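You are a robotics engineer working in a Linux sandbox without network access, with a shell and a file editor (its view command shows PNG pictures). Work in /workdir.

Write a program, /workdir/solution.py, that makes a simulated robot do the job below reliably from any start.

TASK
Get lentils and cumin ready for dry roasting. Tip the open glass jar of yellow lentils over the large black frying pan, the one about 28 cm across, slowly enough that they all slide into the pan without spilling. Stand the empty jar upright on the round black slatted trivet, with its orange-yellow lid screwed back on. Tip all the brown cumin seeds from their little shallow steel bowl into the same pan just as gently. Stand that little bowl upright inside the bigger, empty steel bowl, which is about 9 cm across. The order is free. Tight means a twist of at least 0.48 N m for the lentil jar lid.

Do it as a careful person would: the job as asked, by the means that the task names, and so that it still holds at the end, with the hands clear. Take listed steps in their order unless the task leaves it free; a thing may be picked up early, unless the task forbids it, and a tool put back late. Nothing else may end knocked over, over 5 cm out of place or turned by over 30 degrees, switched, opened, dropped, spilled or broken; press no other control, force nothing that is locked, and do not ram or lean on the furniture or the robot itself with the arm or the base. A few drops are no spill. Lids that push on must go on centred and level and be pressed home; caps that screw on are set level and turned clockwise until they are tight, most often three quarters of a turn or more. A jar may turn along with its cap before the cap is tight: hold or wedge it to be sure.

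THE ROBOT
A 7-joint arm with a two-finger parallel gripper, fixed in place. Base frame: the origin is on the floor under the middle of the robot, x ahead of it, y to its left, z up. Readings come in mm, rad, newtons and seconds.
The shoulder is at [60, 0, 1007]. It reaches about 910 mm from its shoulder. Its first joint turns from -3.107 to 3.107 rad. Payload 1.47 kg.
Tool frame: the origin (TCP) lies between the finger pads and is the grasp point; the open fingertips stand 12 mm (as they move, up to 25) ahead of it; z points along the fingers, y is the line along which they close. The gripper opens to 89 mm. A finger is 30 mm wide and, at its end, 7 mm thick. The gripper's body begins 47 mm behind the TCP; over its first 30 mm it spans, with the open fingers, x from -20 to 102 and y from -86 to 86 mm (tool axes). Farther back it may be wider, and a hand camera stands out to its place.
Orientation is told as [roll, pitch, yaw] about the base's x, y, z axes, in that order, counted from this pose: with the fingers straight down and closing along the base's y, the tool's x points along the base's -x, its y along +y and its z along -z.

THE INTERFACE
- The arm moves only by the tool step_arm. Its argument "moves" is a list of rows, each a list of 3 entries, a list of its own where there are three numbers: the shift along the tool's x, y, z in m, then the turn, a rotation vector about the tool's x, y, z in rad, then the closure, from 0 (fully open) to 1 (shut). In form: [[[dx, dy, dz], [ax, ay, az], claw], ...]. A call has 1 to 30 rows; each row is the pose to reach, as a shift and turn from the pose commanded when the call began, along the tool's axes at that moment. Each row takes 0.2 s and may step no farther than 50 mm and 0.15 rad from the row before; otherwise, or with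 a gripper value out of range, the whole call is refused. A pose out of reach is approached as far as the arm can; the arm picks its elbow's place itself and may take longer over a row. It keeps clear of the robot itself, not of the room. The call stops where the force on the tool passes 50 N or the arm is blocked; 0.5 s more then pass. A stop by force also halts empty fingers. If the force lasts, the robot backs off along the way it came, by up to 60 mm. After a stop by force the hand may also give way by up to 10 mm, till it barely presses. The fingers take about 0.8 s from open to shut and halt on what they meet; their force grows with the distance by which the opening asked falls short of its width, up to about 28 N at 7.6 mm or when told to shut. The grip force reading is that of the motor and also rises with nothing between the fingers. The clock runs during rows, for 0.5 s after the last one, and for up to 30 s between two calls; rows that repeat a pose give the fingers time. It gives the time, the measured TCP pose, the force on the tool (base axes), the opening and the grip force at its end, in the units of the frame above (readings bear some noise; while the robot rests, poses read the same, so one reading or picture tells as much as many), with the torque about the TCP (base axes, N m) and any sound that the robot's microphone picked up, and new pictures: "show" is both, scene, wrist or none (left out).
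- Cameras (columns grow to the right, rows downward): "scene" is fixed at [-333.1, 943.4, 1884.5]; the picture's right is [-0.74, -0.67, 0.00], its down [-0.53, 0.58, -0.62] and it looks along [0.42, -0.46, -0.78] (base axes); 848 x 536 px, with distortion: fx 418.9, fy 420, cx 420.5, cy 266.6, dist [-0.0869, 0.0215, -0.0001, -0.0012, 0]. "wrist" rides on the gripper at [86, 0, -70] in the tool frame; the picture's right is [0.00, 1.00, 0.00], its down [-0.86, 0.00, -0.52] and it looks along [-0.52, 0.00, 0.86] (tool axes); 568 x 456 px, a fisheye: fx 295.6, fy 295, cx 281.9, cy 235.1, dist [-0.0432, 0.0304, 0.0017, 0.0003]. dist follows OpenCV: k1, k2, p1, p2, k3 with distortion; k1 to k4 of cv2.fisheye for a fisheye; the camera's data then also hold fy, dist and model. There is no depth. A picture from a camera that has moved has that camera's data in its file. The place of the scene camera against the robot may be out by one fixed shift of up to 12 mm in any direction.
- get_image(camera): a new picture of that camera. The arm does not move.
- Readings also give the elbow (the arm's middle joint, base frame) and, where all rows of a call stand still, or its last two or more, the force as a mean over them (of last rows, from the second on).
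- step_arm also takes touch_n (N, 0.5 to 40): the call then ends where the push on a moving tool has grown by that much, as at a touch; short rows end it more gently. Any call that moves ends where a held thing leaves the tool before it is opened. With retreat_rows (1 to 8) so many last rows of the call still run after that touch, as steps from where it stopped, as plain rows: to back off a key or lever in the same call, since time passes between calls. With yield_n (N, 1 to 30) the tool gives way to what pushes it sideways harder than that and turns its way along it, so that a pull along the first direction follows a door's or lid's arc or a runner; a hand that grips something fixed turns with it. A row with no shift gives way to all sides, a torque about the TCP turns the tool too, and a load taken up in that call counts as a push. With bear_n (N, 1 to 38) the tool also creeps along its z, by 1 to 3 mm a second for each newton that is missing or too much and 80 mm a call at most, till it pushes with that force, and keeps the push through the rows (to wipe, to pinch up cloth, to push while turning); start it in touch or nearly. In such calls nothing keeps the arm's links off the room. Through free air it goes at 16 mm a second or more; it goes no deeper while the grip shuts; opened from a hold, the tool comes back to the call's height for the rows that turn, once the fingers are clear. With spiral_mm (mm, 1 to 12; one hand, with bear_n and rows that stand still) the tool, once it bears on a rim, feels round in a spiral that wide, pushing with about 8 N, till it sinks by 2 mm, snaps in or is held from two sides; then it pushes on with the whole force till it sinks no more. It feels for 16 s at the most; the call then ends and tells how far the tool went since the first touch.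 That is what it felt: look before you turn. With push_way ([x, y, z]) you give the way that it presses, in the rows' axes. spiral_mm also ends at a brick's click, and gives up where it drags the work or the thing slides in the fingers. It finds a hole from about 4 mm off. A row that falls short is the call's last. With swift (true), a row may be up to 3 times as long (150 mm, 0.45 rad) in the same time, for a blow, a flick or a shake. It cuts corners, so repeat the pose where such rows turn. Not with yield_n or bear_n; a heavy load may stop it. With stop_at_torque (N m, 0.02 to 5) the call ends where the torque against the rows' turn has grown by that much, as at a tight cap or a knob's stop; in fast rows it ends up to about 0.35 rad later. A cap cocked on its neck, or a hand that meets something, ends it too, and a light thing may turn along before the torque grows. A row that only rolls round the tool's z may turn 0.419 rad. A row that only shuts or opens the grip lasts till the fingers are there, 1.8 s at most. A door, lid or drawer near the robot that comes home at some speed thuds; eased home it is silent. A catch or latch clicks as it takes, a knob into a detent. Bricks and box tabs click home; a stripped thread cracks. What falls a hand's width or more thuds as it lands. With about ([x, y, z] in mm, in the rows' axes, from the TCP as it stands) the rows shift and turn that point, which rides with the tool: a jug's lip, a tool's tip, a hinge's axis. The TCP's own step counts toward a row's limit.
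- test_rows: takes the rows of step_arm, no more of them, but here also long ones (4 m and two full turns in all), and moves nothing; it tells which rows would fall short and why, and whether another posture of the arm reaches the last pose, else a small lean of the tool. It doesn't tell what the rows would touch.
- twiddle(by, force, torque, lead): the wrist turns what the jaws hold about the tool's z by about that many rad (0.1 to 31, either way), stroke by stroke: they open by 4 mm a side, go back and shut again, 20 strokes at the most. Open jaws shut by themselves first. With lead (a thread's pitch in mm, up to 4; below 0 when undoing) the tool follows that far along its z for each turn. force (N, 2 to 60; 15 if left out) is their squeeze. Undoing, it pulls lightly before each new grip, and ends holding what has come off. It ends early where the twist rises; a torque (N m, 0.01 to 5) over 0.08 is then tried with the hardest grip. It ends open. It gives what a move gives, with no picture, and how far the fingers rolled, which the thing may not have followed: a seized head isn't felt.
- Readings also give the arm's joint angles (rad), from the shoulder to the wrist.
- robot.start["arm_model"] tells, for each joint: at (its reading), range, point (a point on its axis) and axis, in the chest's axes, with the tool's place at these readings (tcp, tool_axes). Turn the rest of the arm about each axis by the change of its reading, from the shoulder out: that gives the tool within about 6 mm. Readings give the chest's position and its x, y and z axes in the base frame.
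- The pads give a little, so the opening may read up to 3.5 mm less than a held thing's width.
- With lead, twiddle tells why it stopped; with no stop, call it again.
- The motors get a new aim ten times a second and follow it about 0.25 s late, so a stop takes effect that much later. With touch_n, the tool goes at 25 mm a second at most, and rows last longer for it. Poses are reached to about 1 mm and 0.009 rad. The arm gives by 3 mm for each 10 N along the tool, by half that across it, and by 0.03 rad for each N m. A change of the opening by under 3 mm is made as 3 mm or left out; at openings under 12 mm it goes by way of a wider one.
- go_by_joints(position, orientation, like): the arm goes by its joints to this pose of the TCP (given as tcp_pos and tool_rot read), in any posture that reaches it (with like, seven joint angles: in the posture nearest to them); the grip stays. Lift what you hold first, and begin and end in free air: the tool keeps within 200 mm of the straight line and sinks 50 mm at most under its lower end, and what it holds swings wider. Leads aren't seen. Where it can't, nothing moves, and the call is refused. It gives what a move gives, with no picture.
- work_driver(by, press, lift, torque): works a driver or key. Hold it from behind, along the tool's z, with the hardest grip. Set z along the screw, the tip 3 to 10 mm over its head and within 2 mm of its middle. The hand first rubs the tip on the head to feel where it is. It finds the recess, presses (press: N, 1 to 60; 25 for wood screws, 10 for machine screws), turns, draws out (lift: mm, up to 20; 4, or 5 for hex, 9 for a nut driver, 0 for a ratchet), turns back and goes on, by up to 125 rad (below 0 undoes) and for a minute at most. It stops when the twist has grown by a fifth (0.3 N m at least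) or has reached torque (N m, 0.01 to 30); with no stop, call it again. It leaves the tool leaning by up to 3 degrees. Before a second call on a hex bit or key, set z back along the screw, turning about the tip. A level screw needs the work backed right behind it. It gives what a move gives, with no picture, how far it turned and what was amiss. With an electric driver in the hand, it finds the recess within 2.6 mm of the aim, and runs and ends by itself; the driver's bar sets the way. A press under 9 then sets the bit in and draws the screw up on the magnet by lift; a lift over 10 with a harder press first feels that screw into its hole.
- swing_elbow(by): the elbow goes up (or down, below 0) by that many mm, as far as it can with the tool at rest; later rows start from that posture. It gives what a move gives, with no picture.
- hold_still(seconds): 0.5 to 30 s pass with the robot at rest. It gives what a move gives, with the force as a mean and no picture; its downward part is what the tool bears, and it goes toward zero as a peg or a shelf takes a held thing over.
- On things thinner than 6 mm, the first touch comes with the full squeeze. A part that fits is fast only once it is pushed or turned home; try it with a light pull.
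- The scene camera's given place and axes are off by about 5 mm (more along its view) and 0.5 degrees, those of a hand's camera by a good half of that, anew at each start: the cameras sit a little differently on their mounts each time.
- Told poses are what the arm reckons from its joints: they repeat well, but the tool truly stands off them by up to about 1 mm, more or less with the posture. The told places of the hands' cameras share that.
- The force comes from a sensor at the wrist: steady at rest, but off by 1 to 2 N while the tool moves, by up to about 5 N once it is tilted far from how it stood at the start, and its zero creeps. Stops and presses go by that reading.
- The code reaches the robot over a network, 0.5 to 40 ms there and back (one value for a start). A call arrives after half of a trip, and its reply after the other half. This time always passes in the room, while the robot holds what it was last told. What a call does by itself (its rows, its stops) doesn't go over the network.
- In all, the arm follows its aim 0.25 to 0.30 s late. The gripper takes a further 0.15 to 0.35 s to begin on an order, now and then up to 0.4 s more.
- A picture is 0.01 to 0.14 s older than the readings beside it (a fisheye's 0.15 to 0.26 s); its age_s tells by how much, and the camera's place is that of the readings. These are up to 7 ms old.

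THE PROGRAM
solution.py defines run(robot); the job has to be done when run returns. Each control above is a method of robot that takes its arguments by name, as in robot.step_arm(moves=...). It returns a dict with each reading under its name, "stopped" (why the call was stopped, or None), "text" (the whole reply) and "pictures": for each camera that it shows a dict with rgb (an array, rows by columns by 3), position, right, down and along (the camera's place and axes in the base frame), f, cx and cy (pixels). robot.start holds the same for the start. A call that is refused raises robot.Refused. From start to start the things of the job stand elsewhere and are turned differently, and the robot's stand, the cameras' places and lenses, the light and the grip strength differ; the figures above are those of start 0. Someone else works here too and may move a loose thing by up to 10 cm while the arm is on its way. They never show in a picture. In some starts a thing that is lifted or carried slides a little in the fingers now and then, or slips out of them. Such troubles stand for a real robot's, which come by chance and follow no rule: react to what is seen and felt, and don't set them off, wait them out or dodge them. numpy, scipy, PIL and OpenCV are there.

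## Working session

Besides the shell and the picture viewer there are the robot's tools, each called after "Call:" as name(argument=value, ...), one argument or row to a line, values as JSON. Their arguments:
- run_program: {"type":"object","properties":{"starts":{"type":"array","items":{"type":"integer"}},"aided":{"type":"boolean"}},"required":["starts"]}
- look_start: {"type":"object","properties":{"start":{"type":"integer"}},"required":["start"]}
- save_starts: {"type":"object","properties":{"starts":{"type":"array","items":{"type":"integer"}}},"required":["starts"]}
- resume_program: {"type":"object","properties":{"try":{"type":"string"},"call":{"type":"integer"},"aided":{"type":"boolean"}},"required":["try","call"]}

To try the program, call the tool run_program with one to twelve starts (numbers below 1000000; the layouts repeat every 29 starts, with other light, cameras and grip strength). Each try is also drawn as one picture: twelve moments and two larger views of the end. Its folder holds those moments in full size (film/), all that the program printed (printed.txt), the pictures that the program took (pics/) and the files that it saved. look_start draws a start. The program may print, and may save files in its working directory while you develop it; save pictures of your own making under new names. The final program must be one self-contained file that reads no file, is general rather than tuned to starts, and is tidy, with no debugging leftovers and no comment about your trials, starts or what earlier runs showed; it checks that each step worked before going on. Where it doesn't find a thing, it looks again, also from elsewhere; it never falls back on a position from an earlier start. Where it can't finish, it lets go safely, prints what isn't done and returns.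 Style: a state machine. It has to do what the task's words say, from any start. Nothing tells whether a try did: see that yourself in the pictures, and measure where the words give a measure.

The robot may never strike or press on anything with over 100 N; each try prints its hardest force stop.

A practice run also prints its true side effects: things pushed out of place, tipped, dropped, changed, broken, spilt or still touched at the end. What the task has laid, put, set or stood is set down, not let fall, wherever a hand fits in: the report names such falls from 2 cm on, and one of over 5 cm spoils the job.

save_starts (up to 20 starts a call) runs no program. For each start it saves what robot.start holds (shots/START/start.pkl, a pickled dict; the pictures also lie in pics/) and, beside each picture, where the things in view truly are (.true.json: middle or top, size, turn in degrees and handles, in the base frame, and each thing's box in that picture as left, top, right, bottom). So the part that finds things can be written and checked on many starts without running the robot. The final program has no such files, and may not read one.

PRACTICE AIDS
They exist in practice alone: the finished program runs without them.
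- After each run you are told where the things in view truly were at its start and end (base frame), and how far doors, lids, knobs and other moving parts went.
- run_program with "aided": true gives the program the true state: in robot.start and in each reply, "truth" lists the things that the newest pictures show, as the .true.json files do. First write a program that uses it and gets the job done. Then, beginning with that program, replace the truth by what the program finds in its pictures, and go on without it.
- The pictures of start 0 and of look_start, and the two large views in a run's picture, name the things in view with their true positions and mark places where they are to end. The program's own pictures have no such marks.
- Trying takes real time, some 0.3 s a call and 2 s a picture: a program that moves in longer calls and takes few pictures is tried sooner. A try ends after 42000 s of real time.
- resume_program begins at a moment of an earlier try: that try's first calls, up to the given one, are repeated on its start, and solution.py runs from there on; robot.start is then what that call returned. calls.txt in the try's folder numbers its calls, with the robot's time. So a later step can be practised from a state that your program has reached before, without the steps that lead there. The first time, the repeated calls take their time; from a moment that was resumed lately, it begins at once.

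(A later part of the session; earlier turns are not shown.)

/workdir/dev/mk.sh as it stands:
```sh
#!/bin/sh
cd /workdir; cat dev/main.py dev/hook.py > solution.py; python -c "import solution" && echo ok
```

```bash
cd /workdir && sed -n 420,760p dev/main.py
```

```text
        try:
            self.reply = self.robot.go_by_joints(position=pose.point.tolist(), orientation=angles.tolist(),
                                                 like=[float(q) for q in like])
        except self.robot.Refused:
            return False
        self.pose = pose
        return True

    def follow(self, poses, **options):
        """Runs through the poses; False where the arm stopped or fell short."""
        def miss(pose):
            return np.linalg.norm(pose.point - self.point) + 150 * np.linalg.norm(turn_vector(pose.axes @ self.axes.T))

        for first in range(0, len(poses), 30):
            part = poses[first:first + 30]
            askew = turn_vector(part[0].axes @ self.axes.T)
            if np.linalg.norm(askew) > 0.14:
                self.nudge(rotation=askew, rows=int(np.linalg.norm(askew) / 0.1) + 1)
            moves = [self.row(pose.point - self.point, turn_vector(pose.axes @ self.axes.T)) for pose in part]
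            self.reply = self.robot.step_arm(moves=moves, **options)
            self.pose = part[-1]
            if self.reply['stopped'] or miss(self.pose) > 12:
                self.pose = replace(min(part, key=miss), point=self.point)
                return False
        return True

    def go(self, pose, step=30., angle=0.1, arc=False, rest=0, **options):
        pose = stretched(pose)
        for _ in range(3):
            if self.follow(between(self.pose, pose, step, angle, arc) + [pose] * rest, **options):
                return
            why = self.reply['stopped'] or 'out of reach'
            if 'body' not in why:
                break
            self.reply = self.robot.swing_elbow(by=100)     # up and away from the robot's body
        raise Setback(f'the arm did not get there: {why}')

    def rise(self, height, step=20.):
        for _ in range(3):
            if self.height < height - 5:
                self.follow(between(self.pose, stretched(self.pose.raised_to(height)), step, 0.1, False))

    def nudge(self, shift=np.zeros(3), rotation=np.zeros(3), rows=1, rest=0, **options):
        """Moves on from the commanded pose, which under load is not the measured one."""
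        moves = [self.row(shift * min(k / rows, 1), rotation * min(k / rows, 1)) for k in range(1, rows + rest + 1)]
        self.reply = self.robot.step_arm(moves=moves, **options)
        rolled = turn_vector(self.pose.axes.T @ self.axes)[2]
        self.pose = replace(self.pose, point=self.point, roll=self.pose.roll + rolled)

    def touch_down(self, lowest, force=3.):
        """Sinks till the tool or what it holds bears on something; False if it never does."""
        self.nudge(rest=2)
        free = self.force[2]
        for _ in range(4):
            before = self.height
            self.nudge(UP * (lowest - before), rows=int(np.clip((before - lowest) / 2, 1, 30)), touch_n=force)
            if not self.reply['stopped']:
                return self.force[2] - free > force / 2
            self.nudge(-UP, rest=2)
            if self.force[2] - free > force / 4 or self.height > before - 0.3:
                return True
        return False

    def set_gap(self, gap):
        self.claw = float(np.clip(1 - gap / OPEN, 0, 1))
        self.nudge()


# ---------------------------------------------------------------- grips

@dataclass(frozen=True)
class Grip:
    """How a thing is taken: the TCP's place against it, the openings and the way in."""
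    height: float
    opening: float              # gap on the way in
    width: tuple                # gaps that show the thing is held
    lean: float = 0.
    short: float = 0.           # towards the shoulder from the thing's axis
    aside: float = 0.           # and to the right of it
    hover: float = 60.          # the way in begins that much higher
    back: float = 0.            # and that much nearer to the shoulder
    play: float = 5.            # how far off its place the thing may stand
    release: float = None       # gap on the way out, where there is no room for the opening

    def pose(self, place, base=0., roll=0.):
        return facing(place, base + self.height, self.lean, roll, self.short, self.aside)

    def above(self, pose):
        return pose.shifted(self.hover * UP - self.back * heading(pose.azimuth))


JAR_SIDE = Grip(76, OPEN, (72, 81), rad(72), short=3, hover=85, back=27)
JAR_TOP = Grip(97, OPEN, (72, 81), rad(20), short=3, hover=75, back=10)
LID_TOP = Grip(20.5, 82, (63, 72), hover=70)
BOWL_SIDE = Grip(28, 74, (55, 64), rad(52), short=9, play=7)
BOWL_TOP = Grip(27, 74, (55, 64), play=7)
BOWL_WALLS = [Grip(39, 28, (4.5, 12), aside=aside, play=9, release=13) for aside in (28, -28)]
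LID_AHEAD = LID_TOP.height - LID.height / 2         # from the TCP to the held lid's middle
LID_ON_NECK = 135.5             # heights of the TCP: holding the lid where its thread begins,
LID_ON_RIM = 144.               # holding it on the jar's rim,
PALM_ON_LID = 80.               # and with the palm on the screwed-down lid


@dataclass(frozen=True)
class Tipping:
    """How a vessel is rolled over the pan, and where the TCP stands from the pan's middle."""
    safe: float                 # up to this roll nothing runs out
    last: float
    short: float
    aside: float


JAR_TIPPING = Tipping(rad(-55), rad(-163), -15, 30)
BOWL_TIPPING = Tipping(rad(-20), rad(-150), 5, 5)


@dataclass
class Load:
    kind: Kind
    grip: Grip
    taken_from: np.ndarray
    taken_at: Pose
    shape: np.ndarray           # its outline in the tool's axes


# ---------------------------------------------------------------- the job

class Job:
    def __init__(self, robot):
        self.robot, self.arm = robot, Arm(robot)
        self.mount = np.zeros(3)    # the wrist camera's error, in the tool's axes
        self.places = {}            # name: (kind, place) as last seen
        self.view = None
        self.load = None
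        self.grid = self.clutter = None
        self.tipped = []            # names of the vessels, once for each tipping
        self.done = set()           # keys of GOALS

    # ------------------------------------------------------------ looking

    def place(self, kind):
        return self.places[kind.name][1]

    def note(self, kind, place):
        self.places[kind.name] = (kind, np.array(place[:2]))

    def others(self, kind):
        return [known for name, known in self.places.items() if name != kind.name]

    def look(self):
        arm = self.arm
        picture = self.robot.get_image(camera='wrist')['pictures']['wrist']
        self.view = View(picture, arm.point, arm.axes, arm.gap, self.mount)
        if self.load:
            self.view.hide(arm.point + self.load.shape @ arm.axes.T)
        return self.view

    def look_down_on(self, kind, place):
        height = kind.base + (350 if kind is PAN else 270)
        self.travel(camera_over(place, height, short=max(reach(place) - 740, 30 if self.load else 0)))
        return self.look()

    def vacant(self, kind, place):
        """Whether the thing could stand there, for all that is known of the others."""
        return all(apart(place, other) > its.radius + kind.radius - 15
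                   for its, other in self.others(kind) if its.base == kind.base)

    def inspect(self, kind, guess):
        """Looks straight down on a place, and follows the thing if it stands off it."""
        for _ in range(3):
            if guess is None or not within_reach(kind, guess):
                break
            place = self.look_down_on(kind, guess).locate(kind, guess, 135, possible=lambda p: self.vacant(kind, p))
            if place is not None and apart(place, guess) < 15:
                self.note(kind, place)
                return place
            guess = place
        return None

    def still_at(self, kind, place, tolerance):
        """Looks from where the hand is whether a thing stands where it is expected."""
        close_up = replace(kind, alone=False, bands=() if kind.steel else kind.bands)     # steel mirrors its surround
        seen = self.look().locate(close_up, place, tolerance + 5, sure=0.3)
        return seen is not None and apart(seen, place) < tolerance

    def sweep(self, again=False):
        views = []
        azimuths = rad([95, 65, 35, 5, -25] if again else [95, 55, 15, -25])
        for azimuth in sorted(azimuths, reverse=self.arm.pose.azimuth > azimuths.mean()):
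            self.travel(camera_over(polar(azimuth, 440 if again else 510), 340 if again else 420, rad(31)))
            views.append(self.look())
        return views

    def search(self, kind, views):
        """Inspects the likeliest places that the views show."""
        found = [sighting for view in views for sighting in view.sightings(kind, view.origin, 380)]
        tried = []
        for _, guess in sorted(found, key=lambda sighting: -sighting[0]):
            if (len(tried) < 3 and within_reach(kind, guess) and self.vacant(kind, guess)
                    and all(apart(guess, place) > 70 for place in tried)):
                tried.append(guess)
                if (place := self.inspect(kind, guess)) is not None:
                    return place
        return None

    def find(self, kind):
        """Where a thing is now. With an empty hand the whole counter is searched if need be."""
        place = self.inspect(kind, self.place(kind)) if kind.name in self.places else None
        for again in (False, True):
            if place is None and not self.load:
                place = self.search(kind, self.sweep(again))
        if place is None:
            raise Setback(f'the {kind.name} is not to be seen')
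        return place

    def calibrate(self):
        """Measures the camera's error on the lid: between opposite views it cancels."""
        self.mount = np.zeros(3)
        seen = self.find(LID)
        radius = self.view.fit(LID, seen)[1]
        tool, distance = self.arm.axes, self.view.origin[2] - COUNTER - LID.height
        places = []
        for roll in rad([-90, 90]):
            self.travel(facing(seen, TRAVEL, roll=roll))
            places.append(self.look().locate(LID, seen, 20))
        if any(place is None for place in places) or apart(np.mean(places, 0), seen) > 8:
            raise Setback('the lid was moved')
        self.mount = tool.T @ np.append(np.mean(places, 0) - seen, distance * (LID.rim / radius - 1))

    def map_clutter(self, views):
        """Marks where the counter shows edges that belong to no thing of the job."""
        ticks = np.arange(-700., 700., 5.)
        self.grid = at(SHOULDER, 0) + np.dstack([*np.meshgrid(ticks, ticks), np.zeros((len(ticks),) * 2)])
        edges, looks = 0, 0.1
        for view in views:
            for kind, place in self.places.values():
                view.hide(outline(kind, place, 10))
            values, seen = view.sample(self.grid)
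            edges, looks = edges + values[..., 2] * seen, looks + seen
        self.clutter = edges / looks

    # ------------------------------------------------------------ finding room

    def clearance(self, kind, grip, pose):
        points = pose.point + hand_outline(grip.opening) @ pose.axes.T
        return min(np.maximum(apart(points, place) - its.radius, points[:, 2] - COUNTER - its.base - its.height).min()
                   for its, place in self.others(kind))

    def best_roll(self, kind, grip, place):
        return max(rad(sorted(range(-150, 151, 30), key=abs)),
                   key=lambda roll: min(self.clearance(kind, grip, grip.pose(place, roll=roll)), 20))

    def within_grip(self, kind, grip, place, margin):
        return reach(place) > SIDE_REACH and self.clearance(kind, grip, grip.pose(place)) > margin

    def free_spot(self, kind, grip):
        """The nearest bare spot, in the row of pan and trivet, where the hand can work on a thing."""
        grid, pan = self.grid[..., :2], self.place(PAN)
        row = self.place(TRIVET) - pan
        behind = np.array([-row[1], row[0]]) / np.linalg.norm(row)
        depth = (grid - pan) @ behind * np.sign((pan - SHOULDER[:2]) @ behind)
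        along = (grid - pan) @ row / (row @ row)
        good = ((reach(grid) > SIDE_REACH + 20) & (reach(grid) < 580)
                & (depth > -60) & (depth < 110) & (along > 0) & (along < 1))
        for its, place in self.others(kind):
            good &= apart(grid, place) > kind.radius + its.radius + (45 if its is LID and kind is JAR else 25)
        cost = apart(grid, self.place(kind)) + 4000 * ndimage.uniform_filter(self.clutter, int(kind.radius / 2) + 2)
        for spot in grid[good][np.argsort(cost[good])]:
            if self.within_grip(kind, grip, spot, 12):
                return spot
        raise Setback(f'there is no free spot for the {kind.name}')

    # ------------------------------------------------------------ handling

    def travel(self, pose):
        """Up, across over everything, and down; it ends at rest."""
        arm = self.arm
        if not self.load and (arm.twisted or max(pose.lean, arm.pose.lean) > rad(40)):
            height = TRAVEL + (160 if arm.twisted else 50)      # room for the hand to swing
            arm.rise(height)
            arm.unfold(stretched(pose.raised_to(max(pose.height, height))))
        arm.rise(TRAVEL)
        self.check_load()
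        arm.go(pose.raised_to(max(pose.height, TRAVEL)), 25. if self.load else 40., arc=True, rest=2)
        if pose.height < TRAVEL - 5:
            arm.go(pose, 20., rest=2)
        self.check_load()

    def holds(self):
        return self.load is not None and self.arm.gap > self.load.grip.width[0] - 2

    def check_load(self):
        if self.load and not self.holds():
            raise Setback(f'the {self.load.kind.name} slipped out of the fingers')

    def take(self, kind, grip, roll=0.):
        arm, place = self.arm, self.place(kind)
        pose = grip.pose(place, kind.base, roll)
        self.travel(grip.above(pose))
        if not self.still_at(kind, place, grip.play):
            raise Setback(f'the {kind.name} was moved')
        arm.set_gap(grip.opening)
        arm.go(pose, 5., rest=1, touch_n=5)
        arm.set_gap(0)
        arm.nudge(rest=2)
        if not grip.width[0] < arm.gap < grip.width[1]:
            raise Setback(f'the fingers missed the {kind.name}')
        self.load = Load(kind, grip, place, pose, (outline(kind, place) - arm.point) @ arm.axes)

    def lift_to(self, height):
        self.arm.go(bent(self.arm.pose.raised_to(height)), 8., 0.04, rest=1)
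        self.check_load()

    def headroom(self, pose):
        """The least height at which hand and load pass over all that is near a pose."""
        points = pose.point + np.vstack([hand_outline(self.arm.gap), self.load.shape]) @ pose.axes.T
        tops = [(its.base + its.height) * (apart(points, place) < its.radius + 25)
                for its, place in self.others(self.load.kind)]
        return pose.height + 15 + np.max(COUNTER + np.array(tops) - points[:, 2])

    def carry(self, pose):
        """Takes the load over a pose, as low as the things on the way allow."""
        arm = self.arm
        height = max(map(self.headroom, [arm.pose] + between(arm.pose, pose, 10., 0.1, True)))
        self.lift_to(height)
        pose = bent(pose.raised_to(height))
        low = height < self.load.grip.height + 50       # a load that slipped would be dragged along
        for leg in between(arm.pose, pose, 50., 1., True) if low else [pose]:
            arm.go(leg, 20., arc=True, rest=2)
            self.check_load()

    def let_go(self):
        grip, self.load = self.load.grip, None
        self.arm.set_gap(grip.release or grip.opening)
        self.arm.go(grip.above(self.arm.pose), 8.)
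        self.arm.set_gap(OPEN)

    def lower(self, pose, slack=20.):
        """From above the pose, lowers the load till it stands; it feels its way over the slack."""
        arm = self.arm
        arm.go(bent(pose.raised_to(min(arm.pose.height, pose.height + slack))), 15.)
```

```bash
cd /workdir && sed -n 760,1060p dev/main.py; cat dev/hook.py; diff dev/main_v3.py dev/main.py
```

```text
        arm.go(bent(pose.raised_to(min(arm.pose.height, pose.height + slack))), 15.)
        touched = arm.touch_down(pose.height - 8)
        self.check_load()
        if not touched:
            raise Setback(f'the {self.load.kind.name} found nothing to stand on')

    def stand_at(self, spot):
        pose = self.load.grip.pose(spot, roll=self.load.taken_at.roll)
        self.carry(pose)
        self.note(self.load.kind, spot)
        self.lower(pose)
        self.let_go()

    def stand_on(self, support, kind, grip, tolerance):
        """Stands the load on another thing, once that is seen to be under it."""
        for _ in range(3):
            place = self.place(support)
            pose = grip.pose(place, kind.base)
            self.carry(pose)
            if self.still_at(support, place, tolerance):
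                self.lower(pose, 45.)
                if self.arm.height < pose.height + 12 and (support.steel or self.still_at(support, place, tolerance)):
                    return self.note(kind, place)
            self.find(support)
        raise Setback(f'the {support.name} is not under the {kind.name}')

    def stands_on(self, support, kind, tolerance):
        """Looks whether a thing stands on another."""
        place = self.inspect(kind, self.place(support))
        return place is not None and self.still_at(support, place, tolerance)

    def shift(self, kind, top_grip, side_grip):
        """Moves a thing, low over the counter, to where it can be worked on."""
        place, spot = self.place(kind), self.free_spot(kind, side_grip)
        self.take(kind, top_grip, 0. if top_grip.lean else self.best_roll(kind, top_grip, place))
        self.stand_at(spot)

    def pour(self, tipping, emptied):
        """Tips the load over the pan, once the pan is seen to be under it."""
        arm, lean = self.arm, self.load.grip.lean

        def over_pan(height, lean, roll, short):
            return bent(facing(self.place(PAN), height, lean, roll, short, tipping.aside))

        self.carry(over_pan(0, lean, 0, 70))
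        for _ in range(3):
            arm.go(over_pan(165, rad(60), tipping.safe, 70), 15., 0.06, rest=2)
            expected, seen = self.place(PAN), self.look().locate(PAN, self.place(PAN), 130)
            if seen is None:
                break
            if apart(seen, expected) < 15:
                self.check_load()
                self.tipped.append(emptied.name)
                self.load.kind = emptied
                self.note(emptied, self.load.taken_from)
                arm.go(over_pan(150, rad(80), tipping.safe, tipping.short), 10., 0.06)
                arm.go(over_pan(140, rad(82), tipping.safe - rad(35), tipping.short), 5., rad(2))
                arm.go(over_pan(140, rad(84), tipping.last, tipping.short), 5., rad(1.5), rest=8)
                arm.go(over_pan(165, lean, 0, tipping.short), 5., 0.12)
                return self.check_load()
            self.note(PAN, seen)
        raise Setback('the pan is not under the hand')

    def empty(self, kind, emptied, side_grip, tipping):
        self.take(kind, side_grip)
        self.pour(tipping, emptied)
        self.stand_at(self.free_spot(kind, side_grip))

    def seat_lid(self):
        """Lowers the held lid onto the neck and returns where that is.

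        Where the lid lands on the rim instead, the torque shows on which side the neck lies.
        """
        arm = self.arm
        as_taken = (self.look().held_lid(arm.point, arm.axes) + [0, LID_AHEAD, 0]) / 2
        self.lift_to(LID_TOP.height + 30)
        jar, ticks = self.find(JAR), np.arange(-10, 10.1, 0.25)
        spots = jar + np.dstack(np.meshgrid(ticks, ticks)).reshape(-1, 2)
        belief = (1 + apart(spots, jar) ** 2 / 6) ** -3
        for _ in range(14):
            aim = belief @ spots / belief.sum()
            self.travel(facing(aim, TRAVEL))
            slide = self.look().held_lid(arm.point, arm.axes) - as_taken
            slide *= np.abs(slide) > [1.8, 2, 1.6]      # less than that is noise
            middle = np.array([slide[0], 0, LID_AHEAD + slide[1]])
            pose = facing(aim, LID_ON_NECK - LID_AHEAD, lean=-slide[2] / LID.rim)
            pose = pose.shifted(-pose.axes @ middle)
            arm.go(pose.shifted((LID_ON_RIM - LID_ON_NECK + 6) * UP), 10., rest=2)
            free_torque = arm.torque
            if not arm.touch_down(pose.height - 5, 4.):
                raise Setback('the lid did not meet the jar')
            self.check_load()
            landed = (arm.point + arm.axes @ middle)[:2]
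            if arm.height < pose.height + 3.5:
                return landed
            arm.nudge(-2 * UP, rest=2)
            towards = np.cross(UP, arm.torque - free_torque)[:2]
            beyond = (spots - landed) @ towards / (np.linalg.norm(towards) + 1e-6) - 1
            belief *= 0.003 + expit(beyond / (0.2 + 0.1 * apart(spots, landed)))
        raise Setback('the lid does not go onto the neck')

    def screw_lid(self, neck):
        """Takes the seated lid anew and turns it clockwise, as long as it stays down."""
        arm = self.arm
        arm.set_gap(LID_TOP.opening)
        arm.go(facing(neck, LID_ON_NECK, roll=rad(-150)), angle=0.13, rest=2)
        arm.set_gap(0)
        for _ in range(5):
            if self.holds() and arm.height < LID_ON_NECK + 1.5:
                arm.nudge(rotation=-rad(60) * UP, rows=12, bear_n=12)
        arm.nudge(4 * UP, rows=2)

    def bear_down(self, free_torque):
        """Brings the push of the palm to PRESS, straight down and even."""
        arm = self.arm
        for _ in range(20):
            force, torque = arm.force - PRESS * UP, arm.torque - free_torque
            if np.all(np.abs(force) < [2.5, 2.5, 1]) and np.abs(torque[:2]).max() < 0.15:
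                break
            arm.nudge(np.clip(force * [0.2, 0.2, 0.4], -9, 5), torque * [0.02, 0.02, 0], rows=5, rest=1)

    def press_and_twist(self, jar):
        """Twists the lid with the palm, pressing so that the counter holds the jar. Returns the twist."""
        arm, twist = self.arm, 0.
        self.travel(facing(jar, TRAVEL, roll=rad(-120)))
        if not self.still_at(CAPPED_JAR, jar, 4):
            raise Setback('the jar was moved')
        arm.go(arm.pose.raised_to(PALM_ON_LID + 12), 5., rest=3, touch_n=4)
        free_torque = arm.torque
        if not arm.touch_down(PALM_ON_LID - 5, 4.) or arm.height > PALM_ON_LID + 5:
            raise Setback('the lid does not sit on the jar')
        for aim in [TWIST] * 2 + [TIGHT + 0.06] * 8:     # a jar that slides lets less through
            self.bear_down(free_torque)
            before = arm.torque[2] - free_torque[2]
            arm.nudge(rotation=-rad(18) * UP, rows=24, stop_at_torque=max(aim - before, 0.05))
            reached = 'torque' in (arm.reply['stopped'] or '')
            twist = max(twist, aim if reached else arm.torque[2] - free_torque[2])
            if twist > TIGHT + 0.04:
                break
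        home = arm.height < PALM_ON_LID + 2
        arm.nudge(45 * UP, rows=6)
        if not home:
            raise Setback('the lid is not all the way down')
        return twist

    def put_back(self):
        pose = self.load.taken_at
        self.carry(replace(self.arm.pose, lean=pose.lean, roll=pose.roll))
        self.carry(pose)
        self.note(self.load.kind, self.load.taken_from)
        self.lower(pose)

    def recover(self):
        """Leaves the hand empty and clear; a load is set down, if possible where it was taken."""
        arm = self.arm
        if self.load:
            try:
                self.check_load()
                self.put_back()
            except Setback:
                arm.nudge(rest=5)
                if arm.gap > 0.75 * self.load.grip.width[0]:    # it still hangs in the fingers
                    arm.touch_down(self.load.grip.height - 8)
        arm.set_gap(self.load.grip.opening if self.load else arm.gap + 10)
        self.load = None
        arm.rise(TRAVEL, 10.)
        arm.set_gap(OPEN)

    # ------------------------------------------------------------ states: each returns the next one

    def survey(self):
        azimuth = float(np.clip(bearing(self.arm.point), rad(-25), rad(95)))
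        if not any(self.arm.unfold(facing(polar(azimuth + by, 420), 310)) for by in (0, -0.4, 0.4, -0.8)):
            raise Setback('the arm cannot turn to the counter')
        views = self.sweep()
        for kind in (LID, JAR, TRIVET, CUMIN, PAN, STEEL_BOWL):
            if self.search(kind, views[:4]) is None:
                self.find(kind)
            if kind is LID:
                self.calibrate()
            views.append(self.view)
        self.map_clutter(views)
        return self.empty_jar

    def empty_jar(self):
        jar = self.find(JAR)
        if self.view.covered(JAR, jar, 33, 0.35) < 20 and JAR.name in self.tipped:
            self.done.add('lentils')
            return self.cap_jar
        if self.tipped.count(JAR.name) >= 3:
            return self.cap_jar
        if self.within_grip(JAR, JAR_SIDE, jar, 6):
            self.empty(JAR, JAR, JAR_SIDE, JAR_TIPPING)
        else:
            self.shift(JAR, JAR_TOP, JAR_SIDE)
        return self.empty_jar

    def cap_jar(self):
        jar, lid = self.find(JAR), self.find(LID)
        roll = self.best_roll(LID, LID_TOP, lid)
        crowded = apart(jar, lid) < 115 and self.clearance(LID, LID_TOP, LID_TOP.pose(lid, roll=roll)) < 8
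        if crowded or reach(jar) > 600:
            self.shift(JAR, JAR_TOP, JAR_SIDE)
            return self.cap_jar
        self.take(LID, LID_TOP, roll)
        neck = self.seat_lid()
        del self.places[LID.name]
        self.note(CAPPED_JAR, neck)
        try:
            self.screw_lid(neck)
            self.let_go()
        except Setback:
            self.load = None
            self.recover()
        return self.tighten_lid

    def tighten_lid(self):
        twist = self.press_and_twist(self.find(CAPPED_JAR))
        if twist < TIGHT + 0.02:
            raise Setback(f'the lid took only {twist:.2f} N m')
        print(f'The lid took {twist:.2f} N m.')
        self.done.add('lid')
        return self.stand_jar

    def stand_jar(self):
        if self.stands_on(TRIVET, JAR_ON_TRIVET, 45):
            self.done.add('jar')
            return self.empty_bowl
        self.find(TRIVET)
        self.find(CAPPED_JAR)
        self.take(CAPPED_JAR, JAR_TOP)
        self.stand_on(TRIVET, JAR_ON_TRIVET, JAR_TOP, 15)
        self.let_go()
        return self.stand_jar

    def empty_bowl(self):
        kind = self.places[CUMIN.name][0]
        if kind is NESTED_BOWL:
            return self.nest_bowl
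        try:
            bowl = self.find(kind)
        except Setback:     # it looks different full and empty
            kind = CUMIN if kind is LITTLE_BOWL else LITTLE_BOWL
            bowl = self.find(kind)
        if kind.name in self.tipped and kind is LITTLE_BOWL and self.view.covered(kind, bowl, 22, 0.25) < 15:
            self.done.add('cumin')
            return self.nest_bowl
        if self.tipped.count(kind.name) >= 3:
            return self.nest_bowl
        if self.within_grip(kind, BOWL_SIDE, bowl, 5):
            self.empty(kind, LITTLE_BOWL, BOWL_SIDE, BOWL_TIPPING)
        else:
            self.shift(kind, BOWL_TOP, BOWL_SIDE)
        return self.empty_bowl

    def nest_bowl(self):
        if self.stands_on(STEEL_BOWL, NESTED_BOWL, 15):
            self.done.add('bowl')
            return self.review
        self.find(STEEL_BOWL)
        bowl = self.find(LITTLE_BOWL)
        grip = max(BOWL_WALLS, key=lambda grip: self.clearance(LITTLE_BOWL, grip, grip.pose(bowl)))
        self.take(LITTLE_BOWL, grip)
        off_centre = replace(grip, height=47, aside=np.copysign(20, grip.aside))    # room for the outer finger
        self.stand_on(STEEL_BOWL, NESTED_BOWL, off_centre, 12)
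        self.arm.nudge(8 * UP)      # any deeper, that finger would wedge between the bowls
        self.let_go()
        return self.nest_bowl

    def review(self):
        if 'jar' in self.done and not self.stands_on(TRIVET, JAR_ON_TRIVET, 45):
            self.done -= {'jar', 'bowl'}
            return self.stand_jar
        return None

    # ------------------------------------------------------------ the state machine

    def run(self):
        instead = {self.empty_jar: self.empty_bowl, self.cap_jar: self.empty_bowl,
                   self.tighten_lid: self.stand_jar, self.stand_jar: self.empty_bowl}
        state, tries = self.survey, {}
        while state:
            tries[state] = tries.get(state, 0) + 1
            if tries[state] > MAX_TRIES:
                state = instead.get(state)
                continue
            try:
                state = state()
            except (Setback, self.robot.Refused) as setback:
                print(f'{state.__name__}: {setback}')
                with suppress(self.robot.Refused):
                    self.recover()
        with suppress(self.robot.Refused):
            self.arm.rise(300)
        left = [words for goal, words in GOALS.items() if goal not in self.done]
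        print(f"Not done: {'; '.join(left)}." if left else 'The job is done.')


def run(robot):
    Job(robot).run()

# ---- development hook
import json as _json, pickle as _pickle, sys as _sys, time as _time
_STD={'time_s','tcp_pos','tool_rot','contact_force','mean force','torque','finger_gap','grip_force','joint angles','elbow','chest position','chest axes','truth',"joints allow a turn about the tool's z of"}
_N={'lentil jar':'jar','lentil jar lid':'lid','cumin bowl':'cumin','steel serving bowl':'steel','trivet':'trivet','frying pan':'pan'}
class _Spy:
    def __init__(s,robot):
        s.r=robot; s.start=robot.start; s.Refused=robot.Refused; s.T={}; s.f=open('trace.txt','w'); s.n=0; s.looks=[]; s.job=None; s.f.write('0 look start %s\n'%s.upd(robot.start))
    def upd(s,r):
        ch=[]
        for x in r.get('truth',[]) or []:
            n=_N.get(x['name'])
            if not n: continue
            o=s.T.get(n)
            if o is None or np.abs(np.array(o['centre'])-x['centre']).max()>1 or abs(o['tilt']-x['tilt'])>1 or abs((o['yaw']-x['yaw']+180)%360-180)>1:
                ch.append('%s %s y%d t%d'%(n,[int(v) for v in x['centre']],x['yaw'],x['tilt'])); s.T[n]=x
        return '; '.join(ch)
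    def __getattr__(s,name):
        def call(**kw):
            r=getattr(s.r,name)(**kw); s.n+=1
            fr=_sys._getframe(1); st=[]
            while fr and fr.f_code.co_name!='run': st.append(fr.f_code.co_name); fr=fr.f_back
            st=[x for x in st if x[0]!='<' and x!='follow'][::-1]
            ex=[l[:160] for l in r['text'].split('\n') if l.split(':')[0] not in _STD and l.strip() and not l.startswith('stopped in row') and name!='get_image']
            ch=s.upd(r)
            if name=='get_image':
                p=dict(r['pictures']['wrist']); p['png']=cv2.imencode('.png',p.pop('rgb'))[1]; j=s.job
                s.looks.append(dict(n=s.n,tag='/'.join(st),pic=p,tcp=j.arm.point,axes=j.arm.axes,gap=j.arm.gap,mount=j.mount.copy(),truth=dict(s.T),load=None if not j.load else j.load.shape,places={k:v[1] for k,v in j.places.items()}))
                s.f.write('%d look %s %s\n'%(s.n,'/'.join(st),ch))
            else:
                s.f.write('%d %.0fs %s %s F%s T%s g%.1f q%s %s %s | %s\n'%(s.n,r['time_s'],'/'.join(st),[round(v,1) for v in r['tcp_pos']],[round(v,1) for v in r.get('mean force',r['contact_force'])],r['torque'][2],r['finger_gap'],[round(v,1) for v in r['joint angles']],'STOP:'+r['stopped'][:70] if r['stopped'] else '',ex or '',ch))
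            s.f.flush()
            return r
        return call
def run(robot):
    spy=_Spy(robot); job=Job(spy); spy.job=job
    try: job.run()
    finally: _pickle.dump(spy.looks,open('looks.pkl','wb'))
514c514
< BOWL_SIDE = Grip(31, 74, (55, 64), rad(52), short=9, play=7)
---
> BOWL_SIDE = Grip(28, 74, (55, 64), rad(52), short=9, play=7)
698,699c698,700
<             arm.rise(TRAVEL + 50)
<             arm.unfold(pose.raised_to(max(pose.height, TRAVEL + 50)))
---
>             height = TRAVEL + (160 if arm.twisted else 50)      # room for the hand to swing
>             arm.rise(height)
>             arm.unfold(stretched(pose.raised_to(max(pose.height, height))))
744,745c745,749
<         arm.go(bent(pose.raised_to(height)), 20., arc=True, rest=2)
<         self.check_load()
---
>         pose = bent(pose.raised_to(height))
>         low = height < self.load.grip.height + 50       # a load that slipped would be dragged along
>         for leg in between(arm.pose, pose, 50., 1., True) if low else [pose]:
>             arm.go(leg, 20., arc=True, rest=2)
>             self.check_load()
916c920,921
<                 if arm.gap > 0.75 * self.load.grip.width[0]:
---
>                 arm.nudge(rest=5)
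>                 if arm.gap > 0.75 * self.load.grip.width[0]:    # it still hangs in the fingers
```

```bash
cd /workdir && sh dev/mk.sh
```

```text
ok
```

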